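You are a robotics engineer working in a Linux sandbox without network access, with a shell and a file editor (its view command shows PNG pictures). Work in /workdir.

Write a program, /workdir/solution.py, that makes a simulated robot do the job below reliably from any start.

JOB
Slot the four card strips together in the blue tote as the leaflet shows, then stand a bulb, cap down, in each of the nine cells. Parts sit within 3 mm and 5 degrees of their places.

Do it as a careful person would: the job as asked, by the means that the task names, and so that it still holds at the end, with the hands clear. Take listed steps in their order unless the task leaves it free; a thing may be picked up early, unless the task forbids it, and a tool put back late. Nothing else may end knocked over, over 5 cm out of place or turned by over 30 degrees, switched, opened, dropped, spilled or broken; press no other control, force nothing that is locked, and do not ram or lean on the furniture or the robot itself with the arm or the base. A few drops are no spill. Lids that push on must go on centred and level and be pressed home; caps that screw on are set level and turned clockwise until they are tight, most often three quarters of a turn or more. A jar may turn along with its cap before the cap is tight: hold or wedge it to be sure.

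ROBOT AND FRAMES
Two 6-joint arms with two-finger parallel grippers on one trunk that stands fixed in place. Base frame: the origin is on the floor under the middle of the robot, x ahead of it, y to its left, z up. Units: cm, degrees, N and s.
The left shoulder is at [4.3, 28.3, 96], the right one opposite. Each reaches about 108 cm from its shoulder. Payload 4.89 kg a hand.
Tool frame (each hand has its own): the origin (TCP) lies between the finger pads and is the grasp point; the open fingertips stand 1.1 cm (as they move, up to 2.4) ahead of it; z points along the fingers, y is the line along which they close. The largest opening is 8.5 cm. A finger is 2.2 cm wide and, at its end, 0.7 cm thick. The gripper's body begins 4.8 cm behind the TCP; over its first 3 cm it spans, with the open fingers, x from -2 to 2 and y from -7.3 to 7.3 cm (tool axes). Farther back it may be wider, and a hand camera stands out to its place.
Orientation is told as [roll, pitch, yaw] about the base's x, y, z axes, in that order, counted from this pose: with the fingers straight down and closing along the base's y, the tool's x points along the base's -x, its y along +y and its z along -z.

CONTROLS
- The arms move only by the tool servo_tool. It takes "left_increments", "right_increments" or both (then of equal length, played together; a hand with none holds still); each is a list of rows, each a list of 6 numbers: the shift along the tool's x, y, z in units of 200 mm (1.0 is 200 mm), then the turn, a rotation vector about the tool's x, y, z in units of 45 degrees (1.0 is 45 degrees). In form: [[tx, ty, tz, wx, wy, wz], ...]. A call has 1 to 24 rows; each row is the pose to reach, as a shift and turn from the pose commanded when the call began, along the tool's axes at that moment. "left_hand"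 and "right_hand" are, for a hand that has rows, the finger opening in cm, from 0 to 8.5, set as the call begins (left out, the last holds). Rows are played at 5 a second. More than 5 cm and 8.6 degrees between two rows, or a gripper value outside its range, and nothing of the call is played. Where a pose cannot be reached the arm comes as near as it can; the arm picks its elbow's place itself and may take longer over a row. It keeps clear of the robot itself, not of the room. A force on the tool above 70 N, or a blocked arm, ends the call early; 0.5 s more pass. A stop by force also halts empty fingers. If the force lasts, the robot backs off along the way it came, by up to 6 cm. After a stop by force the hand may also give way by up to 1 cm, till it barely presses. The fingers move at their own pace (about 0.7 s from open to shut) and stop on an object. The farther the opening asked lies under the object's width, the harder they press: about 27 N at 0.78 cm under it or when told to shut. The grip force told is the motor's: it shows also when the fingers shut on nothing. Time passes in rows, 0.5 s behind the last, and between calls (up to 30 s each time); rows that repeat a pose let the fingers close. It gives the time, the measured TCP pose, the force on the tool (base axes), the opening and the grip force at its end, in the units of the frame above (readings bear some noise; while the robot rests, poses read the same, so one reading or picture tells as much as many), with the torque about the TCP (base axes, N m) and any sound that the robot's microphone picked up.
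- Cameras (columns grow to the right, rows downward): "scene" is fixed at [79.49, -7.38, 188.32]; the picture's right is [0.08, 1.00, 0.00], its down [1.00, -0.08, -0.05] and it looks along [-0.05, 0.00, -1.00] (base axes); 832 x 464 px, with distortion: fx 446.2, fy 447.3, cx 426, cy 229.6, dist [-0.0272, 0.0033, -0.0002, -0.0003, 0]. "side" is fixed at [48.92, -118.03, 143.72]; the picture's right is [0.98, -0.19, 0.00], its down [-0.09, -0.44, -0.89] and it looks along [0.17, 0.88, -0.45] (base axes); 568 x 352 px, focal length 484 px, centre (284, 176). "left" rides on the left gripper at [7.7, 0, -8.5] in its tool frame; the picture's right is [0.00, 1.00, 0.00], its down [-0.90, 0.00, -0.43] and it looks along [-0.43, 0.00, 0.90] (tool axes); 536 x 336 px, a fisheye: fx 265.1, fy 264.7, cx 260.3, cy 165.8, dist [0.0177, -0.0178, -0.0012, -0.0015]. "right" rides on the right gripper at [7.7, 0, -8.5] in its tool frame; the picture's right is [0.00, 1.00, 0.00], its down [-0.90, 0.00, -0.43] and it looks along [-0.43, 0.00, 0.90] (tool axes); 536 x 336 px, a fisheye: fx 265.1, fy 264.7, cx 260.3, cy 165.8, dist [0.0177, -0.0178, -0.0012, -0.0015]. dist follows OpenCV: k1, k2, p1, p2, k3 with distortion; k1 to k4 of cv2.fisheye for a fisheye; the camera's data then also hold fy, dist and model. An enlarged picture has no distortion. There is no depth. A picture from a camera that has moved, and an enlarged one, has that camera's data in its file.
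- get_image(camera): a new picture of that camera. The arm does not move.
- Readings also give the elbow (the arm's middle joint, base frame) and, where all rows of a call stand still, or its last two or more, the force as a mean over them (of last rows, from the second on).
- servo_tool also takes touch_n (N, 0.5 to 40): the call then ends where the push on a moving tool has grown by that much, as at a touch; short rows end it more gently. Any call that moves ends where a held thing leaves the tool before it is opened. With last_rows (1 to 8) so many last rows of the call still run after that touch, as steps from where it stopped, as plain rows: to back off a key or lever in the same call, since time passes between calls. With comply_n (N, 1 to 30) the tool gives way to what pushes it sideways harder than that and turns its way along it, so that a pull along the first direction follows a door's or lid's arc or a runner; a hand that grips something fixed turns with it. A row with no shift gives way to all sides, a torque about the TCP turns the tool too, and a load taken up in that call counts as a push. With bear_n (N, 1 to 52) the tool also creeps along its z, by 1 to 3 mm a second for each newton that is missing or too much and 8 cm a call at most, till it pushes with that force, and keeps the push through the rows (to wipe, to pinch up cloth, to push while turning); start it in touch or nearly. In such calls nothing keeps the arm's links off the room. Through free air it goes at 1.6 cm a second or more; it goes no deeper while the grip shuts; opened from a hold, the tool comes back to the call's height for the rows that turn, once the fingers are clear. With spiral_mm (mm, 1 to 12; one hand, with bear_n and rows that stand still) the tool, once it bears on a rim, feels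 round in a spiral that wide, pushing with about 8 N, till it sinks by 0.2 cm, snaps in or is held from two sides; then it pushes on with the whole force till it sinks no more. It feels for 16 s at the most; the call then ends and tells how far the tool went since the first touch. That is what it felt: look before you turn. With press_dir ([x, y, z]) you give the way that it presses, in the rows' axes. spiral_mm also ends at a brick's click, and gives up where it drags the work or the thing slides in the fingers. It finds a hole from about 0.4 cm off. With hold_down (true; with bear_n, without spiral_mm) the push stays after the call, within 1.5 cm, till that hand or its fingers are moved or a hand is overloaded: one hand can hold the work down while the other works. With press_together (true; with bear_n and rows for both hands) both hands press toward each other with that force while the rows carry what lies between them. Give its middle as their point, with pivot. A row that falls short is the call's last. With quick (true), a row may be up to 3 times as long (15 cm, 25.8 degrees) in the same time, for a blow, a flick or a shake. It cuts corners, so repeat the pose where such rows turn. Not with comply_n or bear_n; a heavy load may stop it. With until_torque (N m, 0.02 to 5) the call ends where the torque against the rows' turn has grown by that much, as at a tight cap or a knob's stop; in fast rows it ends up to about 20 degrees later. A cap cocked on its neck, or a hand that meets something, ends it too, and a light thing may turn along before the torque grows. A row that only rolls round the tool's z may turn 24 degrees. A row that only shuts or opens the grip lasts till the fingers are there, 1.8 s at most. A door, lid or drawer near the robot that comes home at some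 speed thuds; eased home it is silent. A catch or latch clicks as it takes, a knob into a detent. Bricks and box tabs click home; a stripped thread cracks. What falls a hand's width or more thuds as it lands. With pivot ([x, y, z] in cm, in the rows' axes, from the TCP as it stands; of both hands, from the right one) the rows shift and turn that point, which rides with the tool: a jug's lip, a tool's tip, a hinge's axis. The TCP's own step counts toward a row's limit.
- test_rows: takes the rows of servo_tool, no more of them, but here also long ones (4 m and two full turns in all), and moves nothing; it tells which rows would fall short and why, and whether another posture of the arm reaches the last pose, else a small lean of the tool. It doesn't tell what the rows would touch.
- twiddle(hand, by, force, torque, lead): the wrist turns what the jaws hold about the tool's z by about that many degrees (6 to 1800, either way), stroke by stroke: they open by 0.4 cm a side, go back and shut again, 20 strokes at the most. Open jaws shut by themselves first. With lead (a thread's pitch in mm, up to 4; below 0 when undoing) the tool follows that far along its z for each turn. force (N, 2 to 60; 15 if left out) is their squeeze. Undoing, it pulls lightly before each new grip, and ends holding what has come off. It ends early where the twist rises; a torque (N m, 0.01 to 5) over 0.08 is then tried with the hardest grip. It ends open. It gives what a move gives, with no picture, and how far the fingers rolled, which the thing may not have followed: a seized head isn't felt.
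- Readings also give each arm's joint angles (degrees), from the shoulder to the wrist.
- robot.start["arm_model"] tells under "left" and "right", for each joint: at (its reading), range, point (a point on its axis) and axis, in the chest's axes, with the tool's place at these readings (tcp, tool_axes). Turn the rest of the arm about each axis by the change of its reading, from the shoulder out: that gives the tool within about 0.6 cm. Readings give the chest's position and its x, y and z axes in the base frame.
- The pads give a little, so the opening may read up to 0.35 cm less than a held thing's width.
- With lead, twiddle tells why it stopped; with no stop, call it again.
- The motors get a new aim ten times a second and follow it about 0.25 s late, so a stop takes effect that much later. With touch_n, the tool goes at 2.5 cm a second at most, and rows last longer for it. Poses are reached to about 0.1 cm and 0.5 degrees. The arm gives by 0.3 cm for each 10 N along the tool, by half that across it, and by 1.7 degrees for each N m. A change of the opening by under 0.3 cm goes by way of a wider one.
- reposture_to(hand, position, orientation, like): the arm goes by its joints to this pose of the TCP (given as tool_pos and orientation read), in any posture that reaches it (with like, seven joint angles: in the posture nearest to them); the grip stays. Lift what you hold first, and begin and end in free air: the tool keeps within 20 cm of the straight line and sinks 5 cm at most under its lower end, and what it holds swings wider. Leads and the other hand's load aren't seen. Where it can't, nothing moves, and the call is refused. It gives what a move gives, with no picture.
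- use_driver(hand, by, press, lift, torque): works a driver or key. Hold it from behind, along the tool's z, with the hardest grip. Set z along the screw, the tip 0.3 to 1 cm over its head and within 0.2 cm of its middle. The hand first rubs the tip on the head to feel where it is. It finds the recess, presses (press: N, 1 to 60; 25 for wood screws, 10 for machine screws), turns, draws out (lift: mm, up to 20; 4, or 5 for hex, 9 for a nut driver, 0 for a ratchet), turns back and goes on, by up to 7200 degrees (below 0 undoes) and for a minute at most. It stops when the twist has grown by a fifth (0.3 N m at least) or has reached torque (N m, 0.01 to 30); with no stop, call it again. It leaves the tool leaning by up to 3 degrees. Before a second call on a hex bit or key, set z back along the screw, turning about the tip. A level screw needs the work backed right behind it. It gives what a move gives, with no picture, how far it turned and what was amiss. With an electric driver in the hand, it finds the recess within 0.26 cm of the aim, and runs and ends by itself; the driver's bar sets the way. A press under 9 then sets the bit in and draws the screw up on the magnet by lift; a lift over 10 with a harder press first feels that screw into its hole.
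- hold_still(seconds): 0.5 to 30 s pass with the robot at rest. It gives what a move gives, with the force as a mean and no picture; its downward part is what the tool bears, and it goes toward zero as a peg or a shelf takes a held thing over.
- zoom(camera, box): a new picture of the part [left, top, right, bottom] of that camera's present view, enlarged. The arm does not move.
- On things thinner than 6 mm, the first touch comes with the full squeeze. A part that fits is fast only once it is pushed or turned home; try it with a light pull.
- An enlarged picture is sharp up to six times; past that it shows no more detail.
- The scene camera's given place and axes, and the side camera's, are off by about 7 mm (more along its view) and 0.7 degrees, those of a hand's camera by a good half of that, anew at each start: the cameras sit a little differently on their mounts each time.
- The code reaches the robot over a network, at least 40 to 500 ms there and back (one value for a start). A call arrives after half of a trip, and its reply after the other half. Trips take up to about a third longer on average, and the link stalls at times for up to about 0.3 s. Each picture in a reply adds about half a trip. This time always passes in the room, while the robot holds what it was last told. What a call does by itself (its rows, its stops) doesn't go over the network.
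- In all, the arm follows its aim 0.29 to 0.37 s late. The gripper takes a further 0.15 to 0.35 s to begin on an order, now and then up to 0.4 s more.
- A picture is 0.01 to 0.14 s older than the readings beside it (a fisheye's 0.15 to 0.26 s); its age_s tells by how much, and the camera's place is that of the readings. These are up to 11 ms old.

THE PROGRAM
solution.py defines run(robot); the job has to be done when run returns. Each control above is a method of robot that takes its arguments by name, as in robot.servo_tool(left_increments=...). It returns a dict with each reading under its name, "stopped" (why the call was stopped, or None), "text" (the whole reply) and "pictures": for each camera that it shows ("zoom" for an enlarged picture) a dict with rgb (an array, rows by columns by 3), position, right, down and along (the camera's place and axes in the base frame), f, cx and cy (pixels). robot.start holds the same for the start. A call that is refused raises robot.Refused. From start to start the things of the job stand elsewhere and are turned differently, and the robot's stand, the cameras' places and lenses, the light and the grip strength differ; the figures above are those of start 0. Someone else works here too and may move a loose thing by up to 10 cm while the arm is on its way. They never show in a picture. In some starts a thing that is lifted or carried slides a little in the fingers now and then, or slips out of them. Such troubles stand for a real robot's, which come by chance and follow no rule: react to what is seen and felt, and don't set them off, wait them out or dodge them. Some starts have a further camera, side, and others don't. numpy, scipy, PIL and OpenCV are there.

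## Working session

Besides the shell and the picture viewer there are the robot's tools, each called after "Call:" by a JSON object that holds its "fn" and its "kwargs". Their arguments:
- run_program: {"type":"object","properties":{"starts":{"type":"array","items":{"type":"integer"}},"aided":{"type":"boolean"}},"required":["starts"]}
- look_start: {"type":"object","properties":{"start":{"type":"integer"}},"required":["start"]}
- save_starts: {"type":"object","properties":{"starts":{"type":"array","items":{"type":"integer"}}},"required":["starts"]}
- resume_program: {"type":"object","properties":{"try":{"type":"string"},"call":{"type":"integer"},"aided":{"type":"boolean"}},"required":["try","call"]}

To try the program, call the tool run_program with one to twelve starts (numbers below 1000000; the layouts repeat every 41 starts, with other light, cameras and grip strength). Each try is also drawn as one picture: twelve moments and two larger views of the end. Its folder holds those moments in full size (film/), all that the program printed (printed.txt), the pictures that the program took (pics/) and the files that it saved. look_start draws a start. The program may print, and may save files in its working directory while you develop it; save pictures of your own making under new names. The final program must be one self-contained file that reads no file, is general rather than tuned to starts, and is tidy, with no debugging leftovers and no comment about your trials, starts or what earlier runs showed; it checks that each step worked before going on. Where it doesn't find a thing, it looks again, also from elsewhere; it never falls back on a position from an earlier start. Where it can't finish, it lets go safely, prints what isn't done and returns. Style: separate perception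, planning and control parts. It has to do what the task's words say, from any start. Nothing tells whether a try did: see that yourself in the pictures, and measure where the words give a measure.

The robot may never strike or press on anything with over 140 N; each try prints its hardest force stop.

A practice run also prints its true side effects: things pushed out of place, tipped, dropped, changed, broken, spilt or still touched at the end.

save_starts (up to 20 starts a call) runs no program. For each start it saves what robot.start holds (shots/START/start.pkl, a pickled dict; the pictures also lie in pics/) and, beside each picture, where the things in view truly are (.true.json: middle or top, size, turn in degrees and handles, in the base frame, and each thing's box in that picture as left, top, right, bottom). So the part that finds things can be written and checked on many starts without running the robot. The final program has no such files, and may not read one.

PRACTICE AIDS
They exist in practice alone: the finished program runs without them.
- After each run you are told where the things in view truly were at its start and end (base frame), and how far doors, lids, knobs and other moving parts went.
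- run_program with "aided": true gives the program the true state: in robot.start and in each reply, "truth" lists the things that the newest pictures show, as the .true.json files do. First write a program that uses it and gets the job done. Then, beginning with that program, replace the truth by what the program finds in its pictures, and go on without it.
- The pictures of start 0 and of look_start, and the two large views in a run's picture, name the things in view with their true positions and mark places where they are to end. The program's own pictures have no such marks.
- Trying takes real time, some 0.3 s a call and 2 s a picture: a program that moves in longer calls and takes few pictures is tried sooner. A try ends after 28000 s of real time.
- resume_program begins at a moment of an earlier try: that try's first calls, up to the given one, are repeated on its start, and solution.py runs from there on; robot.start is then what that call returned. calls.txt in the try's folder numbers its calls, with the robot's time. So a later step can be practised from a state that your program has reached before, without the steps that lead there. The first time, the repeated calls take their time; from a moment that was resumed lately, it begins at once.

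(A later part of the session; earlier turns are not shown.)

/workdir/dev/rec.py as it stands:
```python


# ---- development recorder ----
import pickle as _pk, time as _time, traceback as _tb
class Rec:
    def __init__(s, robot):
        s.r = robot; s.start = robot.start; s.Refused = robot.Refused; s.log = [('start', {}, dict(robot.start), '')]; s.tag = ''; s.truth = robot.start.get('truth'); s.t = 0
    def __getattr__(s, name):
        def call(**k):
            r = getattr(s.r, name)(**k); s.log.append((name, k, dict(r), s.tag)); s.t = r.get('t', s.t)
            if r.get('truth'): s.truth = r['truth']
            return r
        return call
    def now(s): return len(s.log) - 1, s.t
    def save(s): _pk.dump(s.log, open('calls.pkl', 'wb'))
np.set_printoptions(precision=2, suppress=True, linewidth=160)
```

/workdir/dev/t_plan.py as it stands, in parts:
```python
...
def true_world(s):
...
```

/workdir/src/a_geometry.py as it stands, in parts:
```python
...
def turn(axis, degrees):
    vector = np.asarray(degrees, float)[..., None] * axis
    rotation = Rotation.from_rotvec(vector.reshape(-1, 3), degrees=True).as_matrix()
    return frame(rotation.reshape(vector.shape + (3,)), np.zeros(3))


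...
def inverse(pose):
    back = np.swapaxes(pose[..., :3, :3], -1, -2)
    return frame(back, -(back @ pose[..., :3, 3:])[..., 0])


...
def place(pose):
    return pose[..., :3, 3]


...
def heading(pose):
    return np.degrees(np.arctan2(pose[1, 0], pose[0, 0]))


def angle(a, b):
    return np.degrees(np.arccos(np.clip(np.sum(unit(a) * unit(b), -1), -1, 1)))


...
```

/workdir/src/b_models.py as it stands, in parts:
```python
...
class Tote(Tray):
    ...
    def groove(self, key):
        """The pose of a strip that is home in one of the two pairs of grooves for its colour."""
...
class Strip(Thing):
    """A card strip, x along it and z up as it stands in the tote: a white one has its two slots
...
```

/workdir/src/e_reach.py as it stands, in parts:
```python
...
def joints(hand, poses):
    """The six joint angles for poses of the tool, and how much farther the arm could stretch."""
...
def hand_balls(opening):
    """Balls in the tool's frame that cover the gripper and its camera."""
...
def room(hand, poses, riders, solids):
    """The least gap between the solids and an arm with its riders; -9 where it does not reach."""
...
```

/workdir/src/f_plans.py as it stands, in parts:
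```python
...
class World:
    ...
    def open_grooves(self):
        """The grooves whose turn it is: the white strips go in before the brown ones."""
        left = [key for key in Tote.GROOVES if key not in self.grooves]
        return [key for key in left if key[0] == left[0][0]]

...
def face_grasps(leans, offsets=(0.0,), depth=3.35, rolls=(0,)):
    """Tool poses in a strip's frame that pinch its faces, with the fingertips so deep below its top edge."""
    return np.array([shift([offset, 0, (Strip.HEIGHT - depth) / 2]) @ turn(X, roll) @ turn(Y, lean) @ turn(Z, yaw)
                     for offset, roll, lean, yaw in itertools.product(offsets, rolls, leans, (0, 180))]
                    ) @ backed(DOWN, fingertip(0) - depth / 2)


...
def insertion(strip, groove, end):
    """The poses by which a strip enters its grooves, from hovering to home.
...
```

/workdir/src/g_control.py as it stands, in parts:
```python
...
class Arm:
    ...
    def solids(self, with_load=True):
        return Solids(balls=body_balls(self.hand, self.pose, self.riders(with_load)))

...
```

```bash
cd /workdir/dev; python3 - <<'E'
from t_plan import *
w=true_world(21); print(place(w.tote.pose),heading(w.tote.pose),[place(s.pose) for s in w.strips])
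w.grooves={('white',-1),('white',1)}
for key in w.open_grooves():
  for g in face_grasps((0,10,-10),(0,),4.0):
    load=Strip('brown',inverse(g)); P=np.array([insertion(load,w.tote.groove(key)@turn(Z,f),e) for f in (0,180) for e in (-1,1)])@g
    print(key,'%.0f'%angle(-g[:3,2],Z),joints('left',P)[1].max(0),room('left',P,hand_balls(1.8),w.solids()).min(1).max())
E
```

```text
[87.1 -1.2 74. ] -10.999999999999998 [array([87.8, 36.7, 78.1]), array([86.6, 31.9, 78.1]), array([85.4, 27. , 78.1]), array([84.2, 22.2, 78.1])]
('brown', -1) 0 [3.35 4.35 4.46 3.85 3.84 4.29] 0.9908227262025077
('brown', -1) 0 [3.35 4.35 4.46 3.85 3.84 4.29] 0.9908227262025077
('brown', -1) 10 [4.62 5.58 5.67 5.13 5.13 5.56] 0.9375785413686776
('brown', -1) 10 [4.62 5.58 5.67 5.13 5.13 5.56] 0.9375785413686776
('brown', -1) 10 [4.62 5.58 5.67 5.13 5.13 5.56] 0.9375785413686778
('brown', -1) 10 [4.62 5.58 5.67 5.13 5.13 5.56] 0.9375785413686776
('brown', 1) 0 [-4.25 -3.34 -3.25 -3.81 -3.82 -3.41] -9.0
('brown', 1) 0 [-4.25 -3.34 -3.25 -3.81 -3.82 -3.41] -9.0
('brown', 1) 10 [-3.09 -2.22 -2.14 -2.63 -2.64 -2.24] -9.0
('brown', 1) 10 [-3.09 -2.22 -2.14 -2.63 -2.64 -2.24] -9.0
('brown', 1) 10 [-3.09 -2.22 -2.14 -2.63 -2.64 -2.24] -9.0
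('brown', 1) 10 [-3.09 -2.22 -2.14 -2.63 -2.64 -2.24] -9.0
```

```bash
cd /workdir; ls src dev; wc -l src/*.py; cat build.sh; cat src/j_job.py
```

```text
dev:
base.py
bot2.py
cache_held.py
cache_stray.py
collect.py
drop.py
ed.py
fake.py
final.py
fit0.py
fit1.py
hc
kin.py
lg.sh
lib.py
mk_stray.py
mont.py
rec.py
rect.py
replay.py
sc
strays.pkl
t_bulbs.py
t_cal.py
t_col.py
t_find.py
t_h.py
t_hc.py
t_held.py
t_home.py
t_miss.py
t_plan.py
t_prof.py
t_rack.py
t_res.py
t_rescue.py
t_sc.py
t_scene.py
t_strips.py
t_strips_plan.py
trace.py

src:
a_geometry.py
b_models.py
c_views.py
d_finding.py
e_reach.py
f_plans.py
g_control.py
h_survey.py
i_handling.py
j_job.py
   177 src/a_geometry.py
   366 src/b_models.py
   178 src/c_views.py
   404 src/d_finding.py
   213 src/e_reach.py
   427 src/f_plans.py
   214 src/g_control.py
   135 src/h_survey.py
   180 src/i_handling.py
   114 src/j_job.py
  2408 total
#!/bin/bash
cd /workdir; cat src/*.py "$@" > solution.py; python3 -c "compile(open('solution.py').read(),'s','exec')" && wc -l solution.py
# ======================================================================================
# The job
# ======================================================================================

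class Job:
    MOST_STEPS, MOST_SETBACKS, MOST_NUDGES, MOST_PUT_TRIES = 100, 16, 10, 3

    def __init__(self, robot):
        self.world = World()
        self.rig = Rig(robot, self.world)
        self.scout, self.handler = Scout(self.rig), Handler(self.rig)
        self.inspected = self.searched_again = False
        self.nudges, self.put_tries = [], 0

    def step(self):
        """Do the next thing that the state of the world calls for."""
        world, rig = self.world, self.rig
        loaded = [arm for arm in rig.arms.values() if arm.load]
        self.inspected, self.put_tries = False, self.put_tries if loaded else 0
        if not world.surveyed or not world.left_to_do():
            self.scout.survey()
            self.inspected = True
        elif loaded:
            self.put(loaded[0])
        elif rig.heard_fall():
            world.surveyed = False
        elif world.open_grooves():
            self.take_strip(world.open_grooves()[0][0])
        else:
            self.take_bulb()

    def put(self, arm):
        """Put a load where it belongs. One that keeps giving trouble is set down, to be taken afresh."""
        self.put_tries += 1
        if self.put_tries > self.MOST_PUT_TRIES:
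            self.put_tries, self.world.surveyed = 0, False
            self.handler.set_down(arm)
        elif isinstance(arm.load, Bulb):
            self.handler.put_bulb(arm)
        elif plan_strip_put(arm.hand, arm.load, arm.aim, self.world):
            self.handler.put_strip(arm)
        else:
            self.handler.hand_over(arm)

    def take_strip(self, colour):
        """A stray strip comes first, as it may lie on the others or in their way."""
        world, aims = self.world, self.rig.aims()
        self.searched_again = bool(world.missing_strips()) and not self.searched_again
        if self.searched_again:
            raise Setback('a strip is missing')
        strips = [strip for strip in world.strips if strip.colour == colour]
        strays = [strip for strip in strips if strip.stray]
        take = plan_strip_take(strays or strips, aims, world)
        for strip in strays or strips:
            take = take or plan_strip_rescue(strip, aims, world)
        if take:
            self.handler.take(take)
            return
        nudge = plan_nudge(strays[0], world, self.nudges) if strays and len(self.nudges) < self.MOST_NUDGES else None
        if nudge is None:
            raise Setback(f'no {colour} strip can be taken')
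        self.nudges.append((place(strays[0].pose), nudge.way))
        self.handler.nudge(nudge)
        world.surveyed = False

    def take_bulb(self):
        take = plan_next_bulb(self.rig.aims(), self.world)
        if take is None:
            raise Setback('no bulb can be taken')
        if take.thing.sure:
            self.handler.take(take)
        else:
            self.scout.look_closer(take.thing)

    def withdraw(self):
        """Lift both hands clear of whatever they are at."""
        self.world.surveyed = False
        for arm in self.rig.arms.values():
            if place(arm.aim)[2] < TABLE + 14:
                if arm.load is None:
                    arm.move(backed(arm.aim, 4), step=1.0)
                arm.move(raised(arm.hand, arm.aim, TABLE + (19 if arm.load else 15)), step=1.5)

    def work(self):
        setbacks, troubled = 0, False
        for _ in range(self.MOST_STEPS):
            try:
                if troubled:
                    troubled = False
                    self.withdraw()
                self.step()
            except Setback as setback:
                print(f'Setback: {setback}.')
                setbacks, troubled = setbacks + 1, True
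            if setbacks > self.MOST_SETBACKS or (self.inspected and not self.world.left_to_do()):
                return

    def finish(self):
        """Let go of whatever is still held, and take both hands off the table."""
        for arm in self.rig.arms.values():
            try:
                if arm.load:
                    self.handler.set_down(arm)
                self.rig.park(arm)
            except Setback as setback:
                print(f'Setback: {setback}.')


def run(robot):
    job = Job(robot)
    job.work()
    job.finish()
    left = job.world.left_to_do()
    print(f'Not done: {left}.' if left else 'Done: four strips and nine bulbs are in the tote.')
```

```bash
cd /workdir; ./build.sh dev/rec.py dev/trace.py; cat src/g_control.py src/h_survey.py src/i_handling.py; cat dev/trace.py dev/lg.sh
```

```text
2520 solution.py
# ======================================================================================
# Control: the arms and the cameras
# ======================================================================================

class Setback(Exception):
    """A step went otherwise than planned."""


class Arm:
    """One arm: its latest readings, the pose that it was last told, and what it holds."""
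    ROW_UNITS = np.array([20.0, 20.0, 20.0, 45.0, 45.0, 45.0])

    def __init__(self, robot, hand):
        self.robot, self.hand, self.partner = robot, hand, None
        self.load, self.pinch = None, None
        self.heard_fall = False
        self.read(robot.start)
        self.aim = self.pose
        self.opening = min(self.width, WIDE_OPEN)

    def read(self, reply):
        rotation = Rotation.from_euler('xyz', reply[self.hand + '_orientation'], degrees=True).as_matrix()
        self.pose = frame(rotation, reply[self.hand + '_tool_pos']) @ DOWN
        self.width = reply[self.hand + '_gripper_width']
        self.force = np.array(reply[self.hand + '_contact_force'])
        self.heard_fall |= 'thud' in reply.get('text', '')

    def carried(self):
        """The load in the base frame."""
        return self.load.at(self.pose @ self.load.pose)

    def holds(self):
        """Whether the fingers are as far apart as the thing that they pinch is wide."""
        return -min(0.55 * self.pinch.span, 0.55) < self.width - self.pinch.span < min(0.5 * self.pinch.span, 0.35)

    def riders(self, with_load=True):
        return rider_balls(np.clip(max(self.opening, self.width), 0, WIDE_OPEN), self.load if with_load else None)

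    def solids(self, with_load=True):
        return Solids(balls=body_balls(self.hand, self.pose, self.riders(with_load)))

    def play(self, poses, **options):
        """One call of the servo. Returns why it stopped early, or None."""
        rows = untwist(inverse(self.aim) @ poses) / self.ROW_UNITS
        try:
            reply = self.robot.servo_tool(**{self.hand + '_increments': rows.tolist()}, **options)
        except self.robot.Refused as refusal:
            raise Setback(f'a move was refused: {refusal}') from refusal
        self.read(reply)
        self.partner.read(reply)
        off_course = gap(self.pose, poses[-1]) > 1.5
        self.aim = self.pose if reply['stopped'] or off_course or 'bear_n' in options else poses[-1]
        for arm in (self, self.partner):
            if arm.load and (not arm.holds() or 'left the tool' in (reply['stopped'] or '')):
                arm.load = None
                raise Setback(f'the {arm.hand} hand lost what it held')
        return reply['stopped'] or ('it fell short' if off_course else None)

    def follow(self, path, step=4.0, rest=0, touch=None):
        """Follow a dense path in rows of the given length. Returns whether it ended at a touch."""
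        steps = untwist(inverse(np.concatenate([[self.aim], path[:-1]])) @ path)
        done = np.cumsum(np.maximum(np.linalg.norm(steps[:, :3], axis=1) / step,
                                    np.linalg.norm(steps[:, 3:], axis=1) / min(7.8, 5 * step)) + 1e-6)
        count = int(np.ceil(done[-1]))
        marks = np.arange(1, count + 1) * done[-1] / count
        index = np.searchsorted(done, marks - 1e-9)
        behind = (done[index] - marks) / np.diff(done, prepend=0)[index]
        rows = path[index] @ twist(untwist(inverse(twist(steps[index]))) * behind[:, None])
        chunks = np.array_split(rows, -(-count // 20))
        chunks[-1] = np.concatenate([chunks[-1], np.repeat(rows[-1:], rest, axis=0)])
        for chunk in chunks:
            stopped = self.play(chunk, **({'touch_n': touch} if touch else {}))
            if stopped and touch and 'force' in stopped:
                return True
            if stopped:
                raise Setback(f'the {self.hand} arm stopped: {stopped}')
        return False

    def move(self, *goals, step=2.0, rest=0, touch=None):
        """Go through the poses in straight lines."""
        path = np.concatenate([straight(a, b) for a, b in zip((self.aim,) + goals, goals)])
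        return self.follow(path, step, rest, touch)

    def grip(self, opening):
        if abs(opening - self.opening) > 0.1:
            self.opening = opening
            self.play(self.aim[None], **{self.hand + '_hand': float(opening)})

    def seize(self, thing, pinch):
        """Shut the fingers on a thing, and take it as the load if they hold."""
        self.pinch = pinch
        self.grip(max(pinch.span - 1.0, 0.0))
        if not self.holds():
            self.grip(pinch.opening)
            raise Setback('the fingers did not get hold')
        self.load = held(thing, self.pose)

    def release(self, opening):
        self.load = None
        self.grip(opening)


class Rig:
    """Both arms and all cameras, moving among the things of a world."""

    def __init__(self, robot, world):
        self.robot, self.world = robot, world
        self.arms = {hand: Arm(robot, hand) for hand in HANDS}
        self.mounts = {camera: np.zeros(6) for camera in HANDS + ('scene',)}
        self.chance = np.random.default_rng(0)
        for hand, arm in self.arms.items():
            arm.partner = self.arms[opposite(hand)]

    def aims(self):
        return {hand: arm.aim for hand, arm in self.arms.items()}

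    def heard_fall(self):
        return any(arm.heard_fall for arm in self.arms.values())

    def loads(self):
        return sum((arm.carried().solids() for arm in self.arms.values() if arm.load), Solids())

    def view(self, picture, camera):
        view = View(picture, self.mounts[camera])
        view.blockers = sum((arm.solids(with_load=False) for arm in self.arms.values()), Solids())
        return view

    def look(self, camera):
        return self.view(self.robot.get_image(camera=camera)['pictures'][camera], camera)

    def zoom(self, camera, view, points, border=8):
        """An enlarged picture of the part of a view that holds these points."""
        pixels = view.project(points)
        corners = np.clip([pixels.min(0) - border, pixels.max(0) + border], 0, view.size - 1)
        reply = self.robot.zoom(camera=camera, box=corners.astype(int).ravel().tolist())
        return self.view(reply['pictures']['zoom'], camera)

    def obstacles(self, arm):
        other = arm.partner.solids()
        other.balls[:, 3] += 1.0
        return self.world.obstacles() + other

    def park(self, arm):
        """Take an empty hand off the table, if there is a clear way."""
        if arm.load is None and gap(arm.aim, parked(arm.hand)) > 1:
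            route = plan_route(arm.hand, arm.aim, parked(arm.hand), arm.riders(), self.obstacles(arm))
            if route is not None:
                arm.follow(route, 4.8)

    def make_way(self, arm, poses):
        """Park the other arm if this one would come near it."""
        if room(arm.hand, poses, arm.riders(), arm.partner.solids()).min() < 3.0:
            self.park(arm.partner)

    def travel(self, arm, goal):
        """Go to a pose by the lowest clear way."""
        lowest = plan_arch(arm.hand, arm.aim, goal, arm.riders(), self.world.obstacles())
        self.make_way(arm, goal[None] if lowest is None else lowest)
        route = plan_route(arm.hand, arm.aim, goal, arm.riders(), self.obstacles(arm))
        if route is None:
            raise Setback(f'no clear way for the {arm.hand} arm')
        arm.follow(route, 3.0 if arm.load else 4.5, rest=3)

    def look_from(self, arm, poses, merits, keep_out=Solids()):
        """Take a picture from the pose with the most merit that the arm gets to readily."""
        if room(arm.hand, arm.aim, hand_balls(WIDE_OPEN), self.obstacles(arm)) > 1.0:
            arm.grip(WIDE_OPEN)
        merits = merits - 0.1 * effort(arm.hand, arm.aim, poses)
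        merits[room(arm.hand, poses, arm.riders(), self.obstacles(arm) + keep_out) < 2.5] = -np.inf
        for k in np.argsort(-merits)[:12]:
            if np.isfinite(merits[k]) and np.allclose(poses[k], arm.aim):
                return self.look(arm.hand)
            route = plan_arch(arm.hand, arm.aim, poses[k], arm.riders(), self.obstacles(arm)) if np.isfinite(merits[k]) else None
            if route is not None:
                arm.follow(route, 4.5, rest=3)
                return self.look(arm.hand)
        return None

    def look_around(self, arm, target, distance, count, steep=50):
        """Pictures of a place from several sides, with the camera turned differently in each."""
        self.park(arm.partner)
        poses = viewpoints(target, [distance])
        eyes = poses @ CAMERA
        sights = unit(place(eyes) - target)
        base = 0.3 * self.chance.random(len(poses)) - np.maximum(angle(sights, Z) - (90 - steep), 0) / 10
        views = []
        for _ in range(count):
            news = [np.minimum(angle(eyes[:, :3, 0], view.pose[:3, 0]) / 80, 1)
                    + np.minimum(angle(sights, place(view.pose) - target) / 45, 1) for view in views]
            view = self.look_from(arm, poses, base + np.min(news, axis=0) if views else base)
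            views += [view] if view else []
        return views

    def watch(self, worker, target, coming, anew=False):
        """Pictures of a hand's work: its own, and the other hand's from the side of its pads.

        The other hand keeps out of the way of the poses that are coming. To look anew, it changes its place."""
        arm = worker.partner
        poses = np.concatenate([[arm.aim], viewpoints(target, [22, 28, 35])])
        eyes = poses @ CAMERA
        sights = target - place(eyes)
        aside = 90 - np.abs(90 - angle(sights, worker.aim[:3, 1]))
        merits = (-np.maximum(aside, 35) / 15 - np.linalg.norm(sights, axis=1) / 12
                  - np.maximum(angle(sights, eyes[:, :3, 2]) - 22, 0) / 4
                  - 4 * (worker.solids(with_load=False) + self.world.solids()).hide(place(eyes), target, 1.0))
        merits[0] += 0.6
        merits -= 3 * anew * (angle(sights, sights[0]) < 30)
        keep_out = body_balls(worker.hand, coming, worker.riders()).reshape(-1, 4) + [0, 0, 0, 1.0]
        side = self.look_from(arm, poses, merits, Solids(balls=keep_out))
        if side is None:
            self.make_way(worker, coming)
        return [self.look(worker.hand), side or self.look('scene')]


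# ======================================================================================
# Control: looking for the things
# ======================================================================================

class Scout:
    """Takes the pictures that keep the world up to date."""

    def __init__(self, rig):
        self.rig, self.world = rig, rig.world
        self.calibrated = False

    def views_of(self, target, distance, count, steep=50):
        """Pictures of a place from the free hand nearest to it."""
        views = []
        for arm in sorted(self.rig.arms.values(), key=lambda arm: np.linalg.norm(target - shoulder(arm.hand))):
            if arm.load is None and len(views) < count:
                views += self.rig.look_around(arm, target, distance, count - len(views), steep)
        return views

    def sweep(self):
        """Pictures of the whole table from the hands."""
        return [view for y in (40, 12, -12, -40) for view in self.views_of(np.array([80, y, TABLE]), 45, 1, 65)]

    def survey(self):
        """Find everything anew."""
        world, rig = self.world, self.rig
        world.surveyed = False
        for arm in rig.arms.values():
            rig.park(arm)
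        scene = rig.look('scene')
        world.leaflet = world.leaflet or find_standing(Leaflet(None), [scene], range(-60, 61, 10))
        tote_views = self.locate_tote(scene)
        loaded = any(arm.load for arm in rig.arms.values())
        for arm in rig.arms.values():
            arm.heard_fall = loaded
        if not loaded:
            self.locate_stands(scene)
            self.locate_strips(scene, tote_views)
            self.locate_bulbs(scene, tote_views)
        world.surveyed = True

    def locate_tote(self, scene):
        """Find the tote exactly. Returns the close pictures of it."""
        world = self.world
        contents = world.contents() + self.rig.loads()
        for attempt in range(3):
            if attempt or world.tote is None:
                found = find_tote(self.sweep() if attempt == 2 else [self.rig.look('scene') if attempt else scene])
                if found is None:
                    continue
                world.move_tote(found)
                contents = world.contents() + self.rig.loads()
            middle = place(world.tote.pose) + 3 * Z
            if not self.calibrated:
                views = [view for arm in self.rig.arms.values() for view in self.rig.look_around(arm, middle, 30, 3)]
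                self.calibrated = calibrate(world.tote, views, scene, self.rig.mounts)
                if self.calibrated:
                    return views
            else:
                views = self.views_of(middle, 30, 2, 55)
                if fit(world.tote, views, flat(2, 4), (1.5, 0.8, 0.4, 0.2, 0.12), contents) > 0.55:
                    return views
        raise Setback('the tote was not found')

    def locate_stands(self, scene):
        world = self.world
        if world.leaflet:
            fit(world.leaflet, [scene], flat(2, 3), (3, 2, 1))
        world.carrier = find_standing(Carrier(None), [scene], range(-45, 45, 10))
        if world.carrier:
            fit(world.carrier, [scene], flat(1, 5), (1.5, 1, 0.5, 0.3))
        world.table, world.spots = find_table(scene)

    def locate_strips(self, scene, tote_views):
        """Find each strip: home, in the holder, or astray."""
        world = self.world
        world.strips = [strip for strip in world.strips if not strip.stray]
        for key in Tote.GROOVES:
            if key not in world.grooves and is_home(Strip(key[0], world.tote.groove(key)), tote_views, world.solids()):
                world.grooves.add(key)
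        if not world.open_grooves():
            return
        holder_views = self.search_holder(scene)
        for colour in list(world.missing_strips().elements()):
            self.search_stray(colour, scene, holder_views)

    def search_holder(self, scene):
        """Find the holder and the strips that stand in it. Returns the close pictures of it."""
        world = self.world
        rough = find_holder([scene]) or world.holder or find_holder(self.sweep())
        if rough is None:
            return []
        views = self.views_of(place(rough.pose) + 4 * Z, 30, 4, 45)
        if world.holder is None or not still_there(world.holder, views, world.contents()):
            world.holder, world.strips = align_holder(find_holder(views) or rough, views), []
        world.strips += find_racked_strips(views + [scene], world)
        return views

    def search_stray(self, colour, scene, holder_views):
        """Look for a strip at the holder, wherever its colour shows, and at the tote."""
< truncated lines 316-368 >
...@ take.grasp)[None])
        world.remove(thing)
        self.close_in(arm, take)
        arm.move(raised(arm.hand, arm.aim, place(arm.aim)[2] + freeing_lift(thing, world.solids())), step=1.0)

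    @staticmethod
    def close_in(arm, take):
        """Come up to a thing along the fingers, and seize it."""
        tool = take.thing.pose @ take.grasp
        arm.move(backed(tool, 5))
        if arm.move(tool, step=0.5, rest=1, touch=4 if take.pinch.slack else 10):
            if gap(arm.pose, tool) > take.pinch.slack:
                raise Setback('the fingers met something on their way')
            arm.move(backed(arm.aim, 0.25), rest=1)
        arm.seize(take.thing, take.pinch)

    def nudge(self, nudge):
        """Shift a strip with the shut fingertips."""
        arm = self.rig.arms[nudge.hand]
        arm.grip(0.0)
        self.rig.travel(arm, lifted(nudge.tool, BACK_OFF))
        self.rig.make_way(arm, np.stack([nudge.tool, shift(nudge.way) @ nudge.tool]))
        arm.move(lifted(nudge.tool, 3))
        touched = arm.move(lifted(nudge.tool, -1.5 * nudge.bears), step=0.3, touch=3)
        if touched != nudge.bears or gap(arm.pose, nudge.tool) > 1.5:
            raise Setback('the fingertips did not come down as planned')
        stroke = between(arm.aim, shift(nudge.way) @ arm.aim, 22)
        if nudge.bears:
            arm.play(stroke, bear_n=3, press_dir=(-arm.aim[2, :3]).tolist())
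        else:
            arm.play(stroke, touch_n=5)
        arm.move(lifted(arm.aim, BACK_OFF))

    def see_load(self, arm, views):
        """See how the load sits in the fingers."""
        thing, support = refit_held(arm.carried(), arm.pose, views, self.world.solids())
        if support < 0.4:
            raise Setback('the held thing was not seen clearly')
        arm.load = thing.at(inverse(arm.pose) @ thing.pose) if isinstance(thing, Strip) else held(thing, arm.pose)

    def hand_over(self, giver):
        """Pass a strip to the other hand, which takes it by its top edge."""
        rig, taker = self.rig, giver.partner
        for _ in range(3):
            plan = plan_hand_over(giver.hand, giver.load, giver.pinch.span, rig.aims(), self.world)
            if plan is None:
                self.set_down(giver)
                raise Setback('the strip can be neither put in nor passed on')
            offer, grasp = plan
            rig.travel(giver, offer)
            expected = giver.carried().pose @ grasp
            self.see_load(giver, rig.watch(giver, place(giver.carried().pose), offer[None]))
            if is_near(giver.carried().pose @ grasp, expected, 1.0, 8):
                taker.grip(FACES.opening)
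                rig.travel(taker, backed(giver.carried().pose @ grasp, BACK_OFF))
                self.close_in(taker, Take(taker.hand, giver.carried(), grasp, FACES))
                giver.release(min(giver.pinch.span + 2, WIDE_OPEN))
                giver.move(backed(giver.aim, BACK_OFF))
                return
        raise Setback('the held thing does not stay still in the fingers')

    def set_down(self, arm):
        """Lower the load onto a clear place of the table and let go."""
        for pose in plan_set_down(arm.hand, arm.load, arm.aim, self.world)[:1]:
            self.rig.travel(arm, lifted(pose, 5))
            arm.move(lifted(pose, -1), step=0.5, touch=3)
            arm.release(arm.pinch.opening)
            arm.move(backed(arm.aim, BACK_OFF), step=1.0)

    def check_load(self, arm, put, anew):
        """See how the load sits in the fingers and where its tray stands. Returns the put, brought up to date."""
        tools = put.poses @ inverse(arm.load.pose)
        middle = apply(arm.pose @ arm.load.pose, arm.load.balls()[:, :3]).mean(0)
        views = self.rig.watch(arm, middle - Z, np.concatenate([tools, backed(tools[-1:], BACK_OFF)]), anew)
        self.see_load(arm, views)
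        if put.tray is None:
            return put
        before = put.tray.pose
        if fit(put.tray, views, flat(0.3, 0.7), (0.8, 0.4, 0.2, 0.12), self.world.contents() + self.rig.loads()) < 0.45:
            put.tray.pose = before
            raise Setback('a tray is no longer in its place')
        return put._replace(poses=put.tray.pose @ inverse(before) @ put.poses)

    def hover(self, arm, plan, anew):
        """Bring the load over its place until a check finds it there. Returns the put."""
        for attempt in range(4):
            put = plan()
            if put is None:
                raise Setback('there is no way to put the held thing')
            self.rig.travel(arm, put.poses[0] @ inverse(arm.load.pose))
            put = self.check_load(arm, put, anew and not attempt)
            if is_near(arm.carried().pose, put.poses[0], 0.6, 4):
                return put
        raise Setback('the held thing does not stay still in the fingers')

    def put_strip(self, arm):
        world = self.world
        for attempt in range(4):
            put = self.hover(arm, lambda: (plan_strip_put(arm.hand, arm.load, arm.aim, world) or [None])[0], attempt > 0)
            if self.insert_strip(arm, put.poses @ inverse(arm.load.pose)):
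                break
        else:
            raise Setback('the strip does not go into its grooves')
        strip = arm.load.at(put.poses[-1])
        arm.release(STRIP_RELEASE)
        arm.move(backed(arm.aim, BACK_OFF), rest=2)
        if not is_home(strip, self.rig.watch(arm, place(strip.pose) + 2 * Z, arm.aim[None]), world.solids()):
            raise Setback('the strip is not home')
        world.grooves.add(put.key)

    @staticmethod
    def insert_strip(arm, tools):
        """Lead the strip into its grooves. Where it catches, lift it out again and return False."""
        arm.move(tools[0])
        if not arm.move(tools[1], step=0.4, touch=5):
            arm.move(*tools[2:4], step=0.2)
            arm.move(tools[4], lifted(tools[5], -0.3), step=0.4, touch=12)
            if place(arm.pose - tools[5])[2] < 0.4:
                return True
        arm.move(lifted(arm.aim, place(tools[0] - arm.aim)[2]), step=1.0)
        return False

    def put_bulb(self, arm):
        world = self.world

        def plan():
            puts = (plan_bulb_put(kind, arm.hand, arm.load, arm.aim, world) for kind in BULB_LEANS)
            return next(filter(None, puts), None)

        for attempt in range(4):
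            put = self.hover(arm, plan, attempt > 0)
            if self.seat_bulb(arm, *put.poses @ inverse(arm.load.pose), attempt):
                break
        else:
            raise Setback('the bulb does not go into its place')
        bulb = arm.load.at(put.poses[-1])
        arm.release(BULB_RELEASE if put.tray is world.tote else GLOBE.opening)
        arm.move(backed(arm.aim, 2), step=0.6)
        arm.move(backed(arm.aim, BACK_OFF - 2), rest=2)
        if not still_there(bulb, [self.rig.look(arm.hand)], world.solids()):
            raise Setback('the bulb did not stay where it was put')
        world.add_bulb(bulb)

    @staticmethod
    def seat_bulb(arm, top, home, attempt):
        """Lower the bulb until it bears on the floor. Where its cap meets a socket's rim, try just beside;
        if that fails too, lift it out again and return False."""
        arm.move(top)
        if not arm.move(lifted(home, 3.0), step=0.5, touch=5):
            for offset in np.vstack([np.zeros(3), 0.13 * apply(turn(Z, 45 * attempt), circle(4))]):
                aim = shift(offset) @ home
                if offset.any():
                    arm.move(lifted(aim, 2.9), step=0.5)
                touched = arm.move(lifted(aim, -0.6), step=0.25, touch=3)
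                height = place(arm.pose - home)[2]
                if touched and height < 0.35:
                    return True
                if not 1.6 < height < 2.8:
                    break
        arm.move(lifted(arm.aim, place(top - arm.aim)[2]), step=1.0)
        return False




# ---- development tracing ----
import functools as _ft, sys as _sys
_LOG = []; _REC = [None]
def _now(): return _REC[0].now() if _REC[0] else (0, 0)
def _say(*a):
    _LOG.append('%3d %6.1f ' % _now() + ' '.join(str(x) for x in a))
def _true_of(thing):
    T = (_REC[0].truth if _REC[0] else None) or []
    if isinstance(thing, Strip): name, c = thing.colour + ' partition', place(thing.pose)
    elif isinstance(thing, Bulb): name, c = 'pearl', place(thing.pose) - 1.97 * thing.pose[:3, 2]
    else: name, c = {'Tote': 'tote', 'Carrier': 'carrier', 'Holder': 'holder', 'Leaflet': 'xx'}[type(thing).__name__], place(thing.pose) + Z * {'Tote': 2.8, 'Carrier': 1.4}.get(type(thing).__name__, 1.3)
    T = [t for t in T if name in t['name']]
    if not T: return ''
    t = min(T, key=lambda t: np.linalg.norm(np.array(t['centre']) - c))
    return f"err {c - t['centre']} true yaw {t['yaw']} tilt {t.get('tilt')}"
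def _show(thing):
    if thing is None: return 'None'
    return f"{getattr(thing, 'colour', type(thing).__name__)} {place(thing.pose)} yaw {heading(thing.pose):.1f} tilt {angle(thing.pose[:3, 2], Z):.1f} {_true_of(thing)}"
def _wrap(owner, name, before=None, after=None):
    f = owner[name] if isinstance(owner, dict) else getattr(owner, name)
    @_ft.wraps(f)
    def g(*a, **k):
        if before: before(*a, **k)
        t = _time.process_time()
        try: r = f(*a, **k)
        except Setback as e:
            if not getattr(e, 'said', 0): _say('SETBACK in', name, e); e.said = 1
            raise
        if after: after(r, *a, **k)
        if _time.process_time() - t > 4 and isinstance(owner, dict): _say('   slow', name, round(_time.process_time() - t, 1))
        return r
    if isinstance(owner, dict): owner[name] = g
    else: setattr(owner, name, g)
def _world(r, self):
    w = self.world
    _say('SURVEY grooves', sorted(w.grooves), 'cells', len(w.cells), 'bulbs', len(w.bulbs), 'strips', len(w.strips))
    for t in [w.tote, w.carrier, w.holder] + w.strips + w.bulbs: _say('    ', _show(t), '' if getattr(t, 'sure', True) else 'unsure')
_G = globals()
_wrap(Scout, 'survey', after=_world)
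_wrap(Scout, 'look_closer', after=lambda r, s, b: _say('closer', _show(b)))
_wrap(Handler, 'take', before=lambda s, t: _say('TAKE', t.hand, _show(t.thing), place(t.grasp), 'tool tilt %.0f lean %.0f open %.1f' % (angle(-(t.thing.pose @ t.grasp)[:3, 2], Z), angle(-t.grasp[:3, 2], Z), t.pinch.opening)))
_wrap(Handler, 'put_strip', after=lambda r, s, a: _say('PUT strip', sorted(s.world.grooves)))
_wrap(Handler, 'put_bulb', after=lambda r, s, a: _say('PUT bulb', len(s.world.cells)))
_wrap(Handler, 'check_load', after=lambda r, s, a, p, n: _say('  check', type(p.tray).__name__, p.key, 'off', untwist(inverse(r.poses[0]) @ a.carried().pose), 'tray moved', place(r.poses[-1] - p.poses[-1])))
_wrap(_G, 'refit_held', after=lambda r, t, *a: _say('  held %.2f' % r[1], untwist(inverse(t.pose) @ r[0].pose), _show(r[0])))
_wrap(_G, 'still_there', after=lambda r, t, *a: _say('  there', r, _show(t)))
_wrap(Arm, 'follow', after=lambda r, s, path, step=4, rest=0, touch=None: _say('   follow', s.hand, 'touched' if r else 'free', 'left', place(path[-1] - s.pose), 'F', s.force) if touch else None)
_wrap(Job, 'step')
for _n in ('find_bulbs', 'plan_next_bulb', 'plan_strip_take', 'find_racked_strips', 'plan_strip_rescue', 'plan_route', 'plan_nudge'): _wrap(_G, _n)
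_wrap(_G, 'find_stray_strip', after=lambda r, c, m, v, w: _say('  stray', c, m, [x.i for x in v], _show(r[0]) if r[1] > .55 else 'None', '%.2f' % r[1]))
_wrap(_G, 'plan_hand_over', after=lambda r, g, load, *a: _say('  hand over', g, r and (place(r[0]), 'tilts %.0f %.0f' % (angle(r[0][:3, 2], -Z), angle((r[0] @ load.pose @ r[1])[:3, 2], -Z)), place(r[1]))))
_wrap(Handler, 'nudge', before=lambda s, d: _say('NUDGE', d.hand, place(d.tool), d.way, d.bears, 'tilt %.0f' % angle(d.tool[:3, 2], -Z)))
_wrap(Handler, 'hand_over', after=lambda r, s, g: _say('HANDED'))
_wrap(Handler, 'set_down', before=lambda s, a: _say('SET DOWN'))
_wrap(Arm, 'seize', after=lambda r, s, t, p: _say('  seized', s.width))
_fit = fit
def fit(thing, views, *a, **k):
    p = thing.pose; r = _fit(thing, views, *a, **k); who = _sys._getframe(1).f_code.co_name
    if who not in ('find_bulbs', 'refit_held', 'find_tote', 'calibrate', '<genexpr>', 'locate_stands', '<lambda>', '<listcomp>', 'settle_strip', 'find_holder'): _say('   fit', who, type(thing).__name__, '%.2f' % r, untwist(inverse(p) @ thing.pose))
    return r
_run = run
def run(robot):
    rec = _REC[0] = robot if isinstance(robot, Rec) else Rec(robot)
    try: _run(rec)
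    except _Stop as e: _say('STOP', e); print('STOP', e)
    except Exception: _LOG.append(_tb.format_exc()); print(_tb.format_exc()[-600:])
    if rec is not robot:
        rec.save(); open('log.txt', 'w').write('\n'.join(_LOG) + '\n')
    print('calls %d t %.0f' % rec.now())
_CASES = []; _STATES = []
def _plain(t): return None if t is None else (type(t).__name__, getattr(t, 'colour', None), t.pose.copy(), getattr(t, 'stray', False))
def _views(vs): return [(v.i, v.cam, v.mount.copy(), v.blockers.boxes, v.blockers.balls) for v in vs]
def _tagview(r, s, picture, camera): r.i, r.cam = _now()[0], camera
_wrap(Rig, 'view', after=_tagview)
_wrap(_G, 'refit_held', before=lambda t, tool, vs, b: _CASES.append(('held', _now()[0], _plain(t), tool, _views(vs), (b.boxes, b.balls))))
_wrap(_G, 'still_there', before=lambda t, vs, b: _CASES.append(('there', _now()[0], _plain(t), None, _views(vs), (b.boxes, b.balls))))
def _snap(job):
    w = job.world
    return dict(i=_now()[0], things={k: _plain(getattr(w, k)) for k in ('tote', 'carrier', 'holder', 'leaflet')}, strips=[_plain(t) for t in w.strips], bulbs=[_plain(t) for t in w.bulbs],
                grooves=set(w.grooves), cells=set(w.cells), spots=w.spots, surveyed=w.surveyed, mounts={k: m.copy() for k, m in job.rig.mounts.items()},
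                arms={h: (a.aim, a.opening, _plain(a.load)) for h, a in job.rig.arms.items()})
class _Stop(Exception): pass
def _before_step(job):
    _STATES.append(_snap(job)); S = [l[11:] for l in _LOG if 'SETBACK' in l]
    if len(S) > 2 and len(set(S[-3:])) == 1 and not any('PUT' in l for l in _LOG[[k for k, l in enumerate(_LOG) if 'SETBACK' in l][-3]:]): raise _Stop('same setback three times')
_wrap(Job, 'step', before=_before_step)
_save = Rec.save
def _save_all(s): _save(s); _pk.dump((_CASES, _STATES), open('cases.pkl', 'wb'))
Rec.save = _save_all
_wrap(_G, 'is_home', before=lambda t, vs, b: _CASES.append(('home', _now()[0], _plain(t), None, _views(vs), (b.boxes, b.balls))))
_T0 = _time.time()
def _cap(job):
    if _time.time() - _T0 > 1800 and type(_REC[0].r).__name__ != 'Tape': raise _Stop('real time cap')
_wrap(Job, 'step', before=_cap)
#!/bin/bash
# short view of a run's log: lg.sh RUN [first line] [last line]
grep -E "TAKE|SETBACK|DROP|NUDGE|HANDED|PUT|STOP|SET DOWN|stray|seized|SURVEY|Error|hand over" /workdir/runs/$1/log.txt | sed -E 's/true yaw [-0-9.]+ //; s/ +/ /g; s/\[[0-9, ]+\] //' | cut -c1-${W:-165} | sed -n "${2:-1},${3:-200}p"
```

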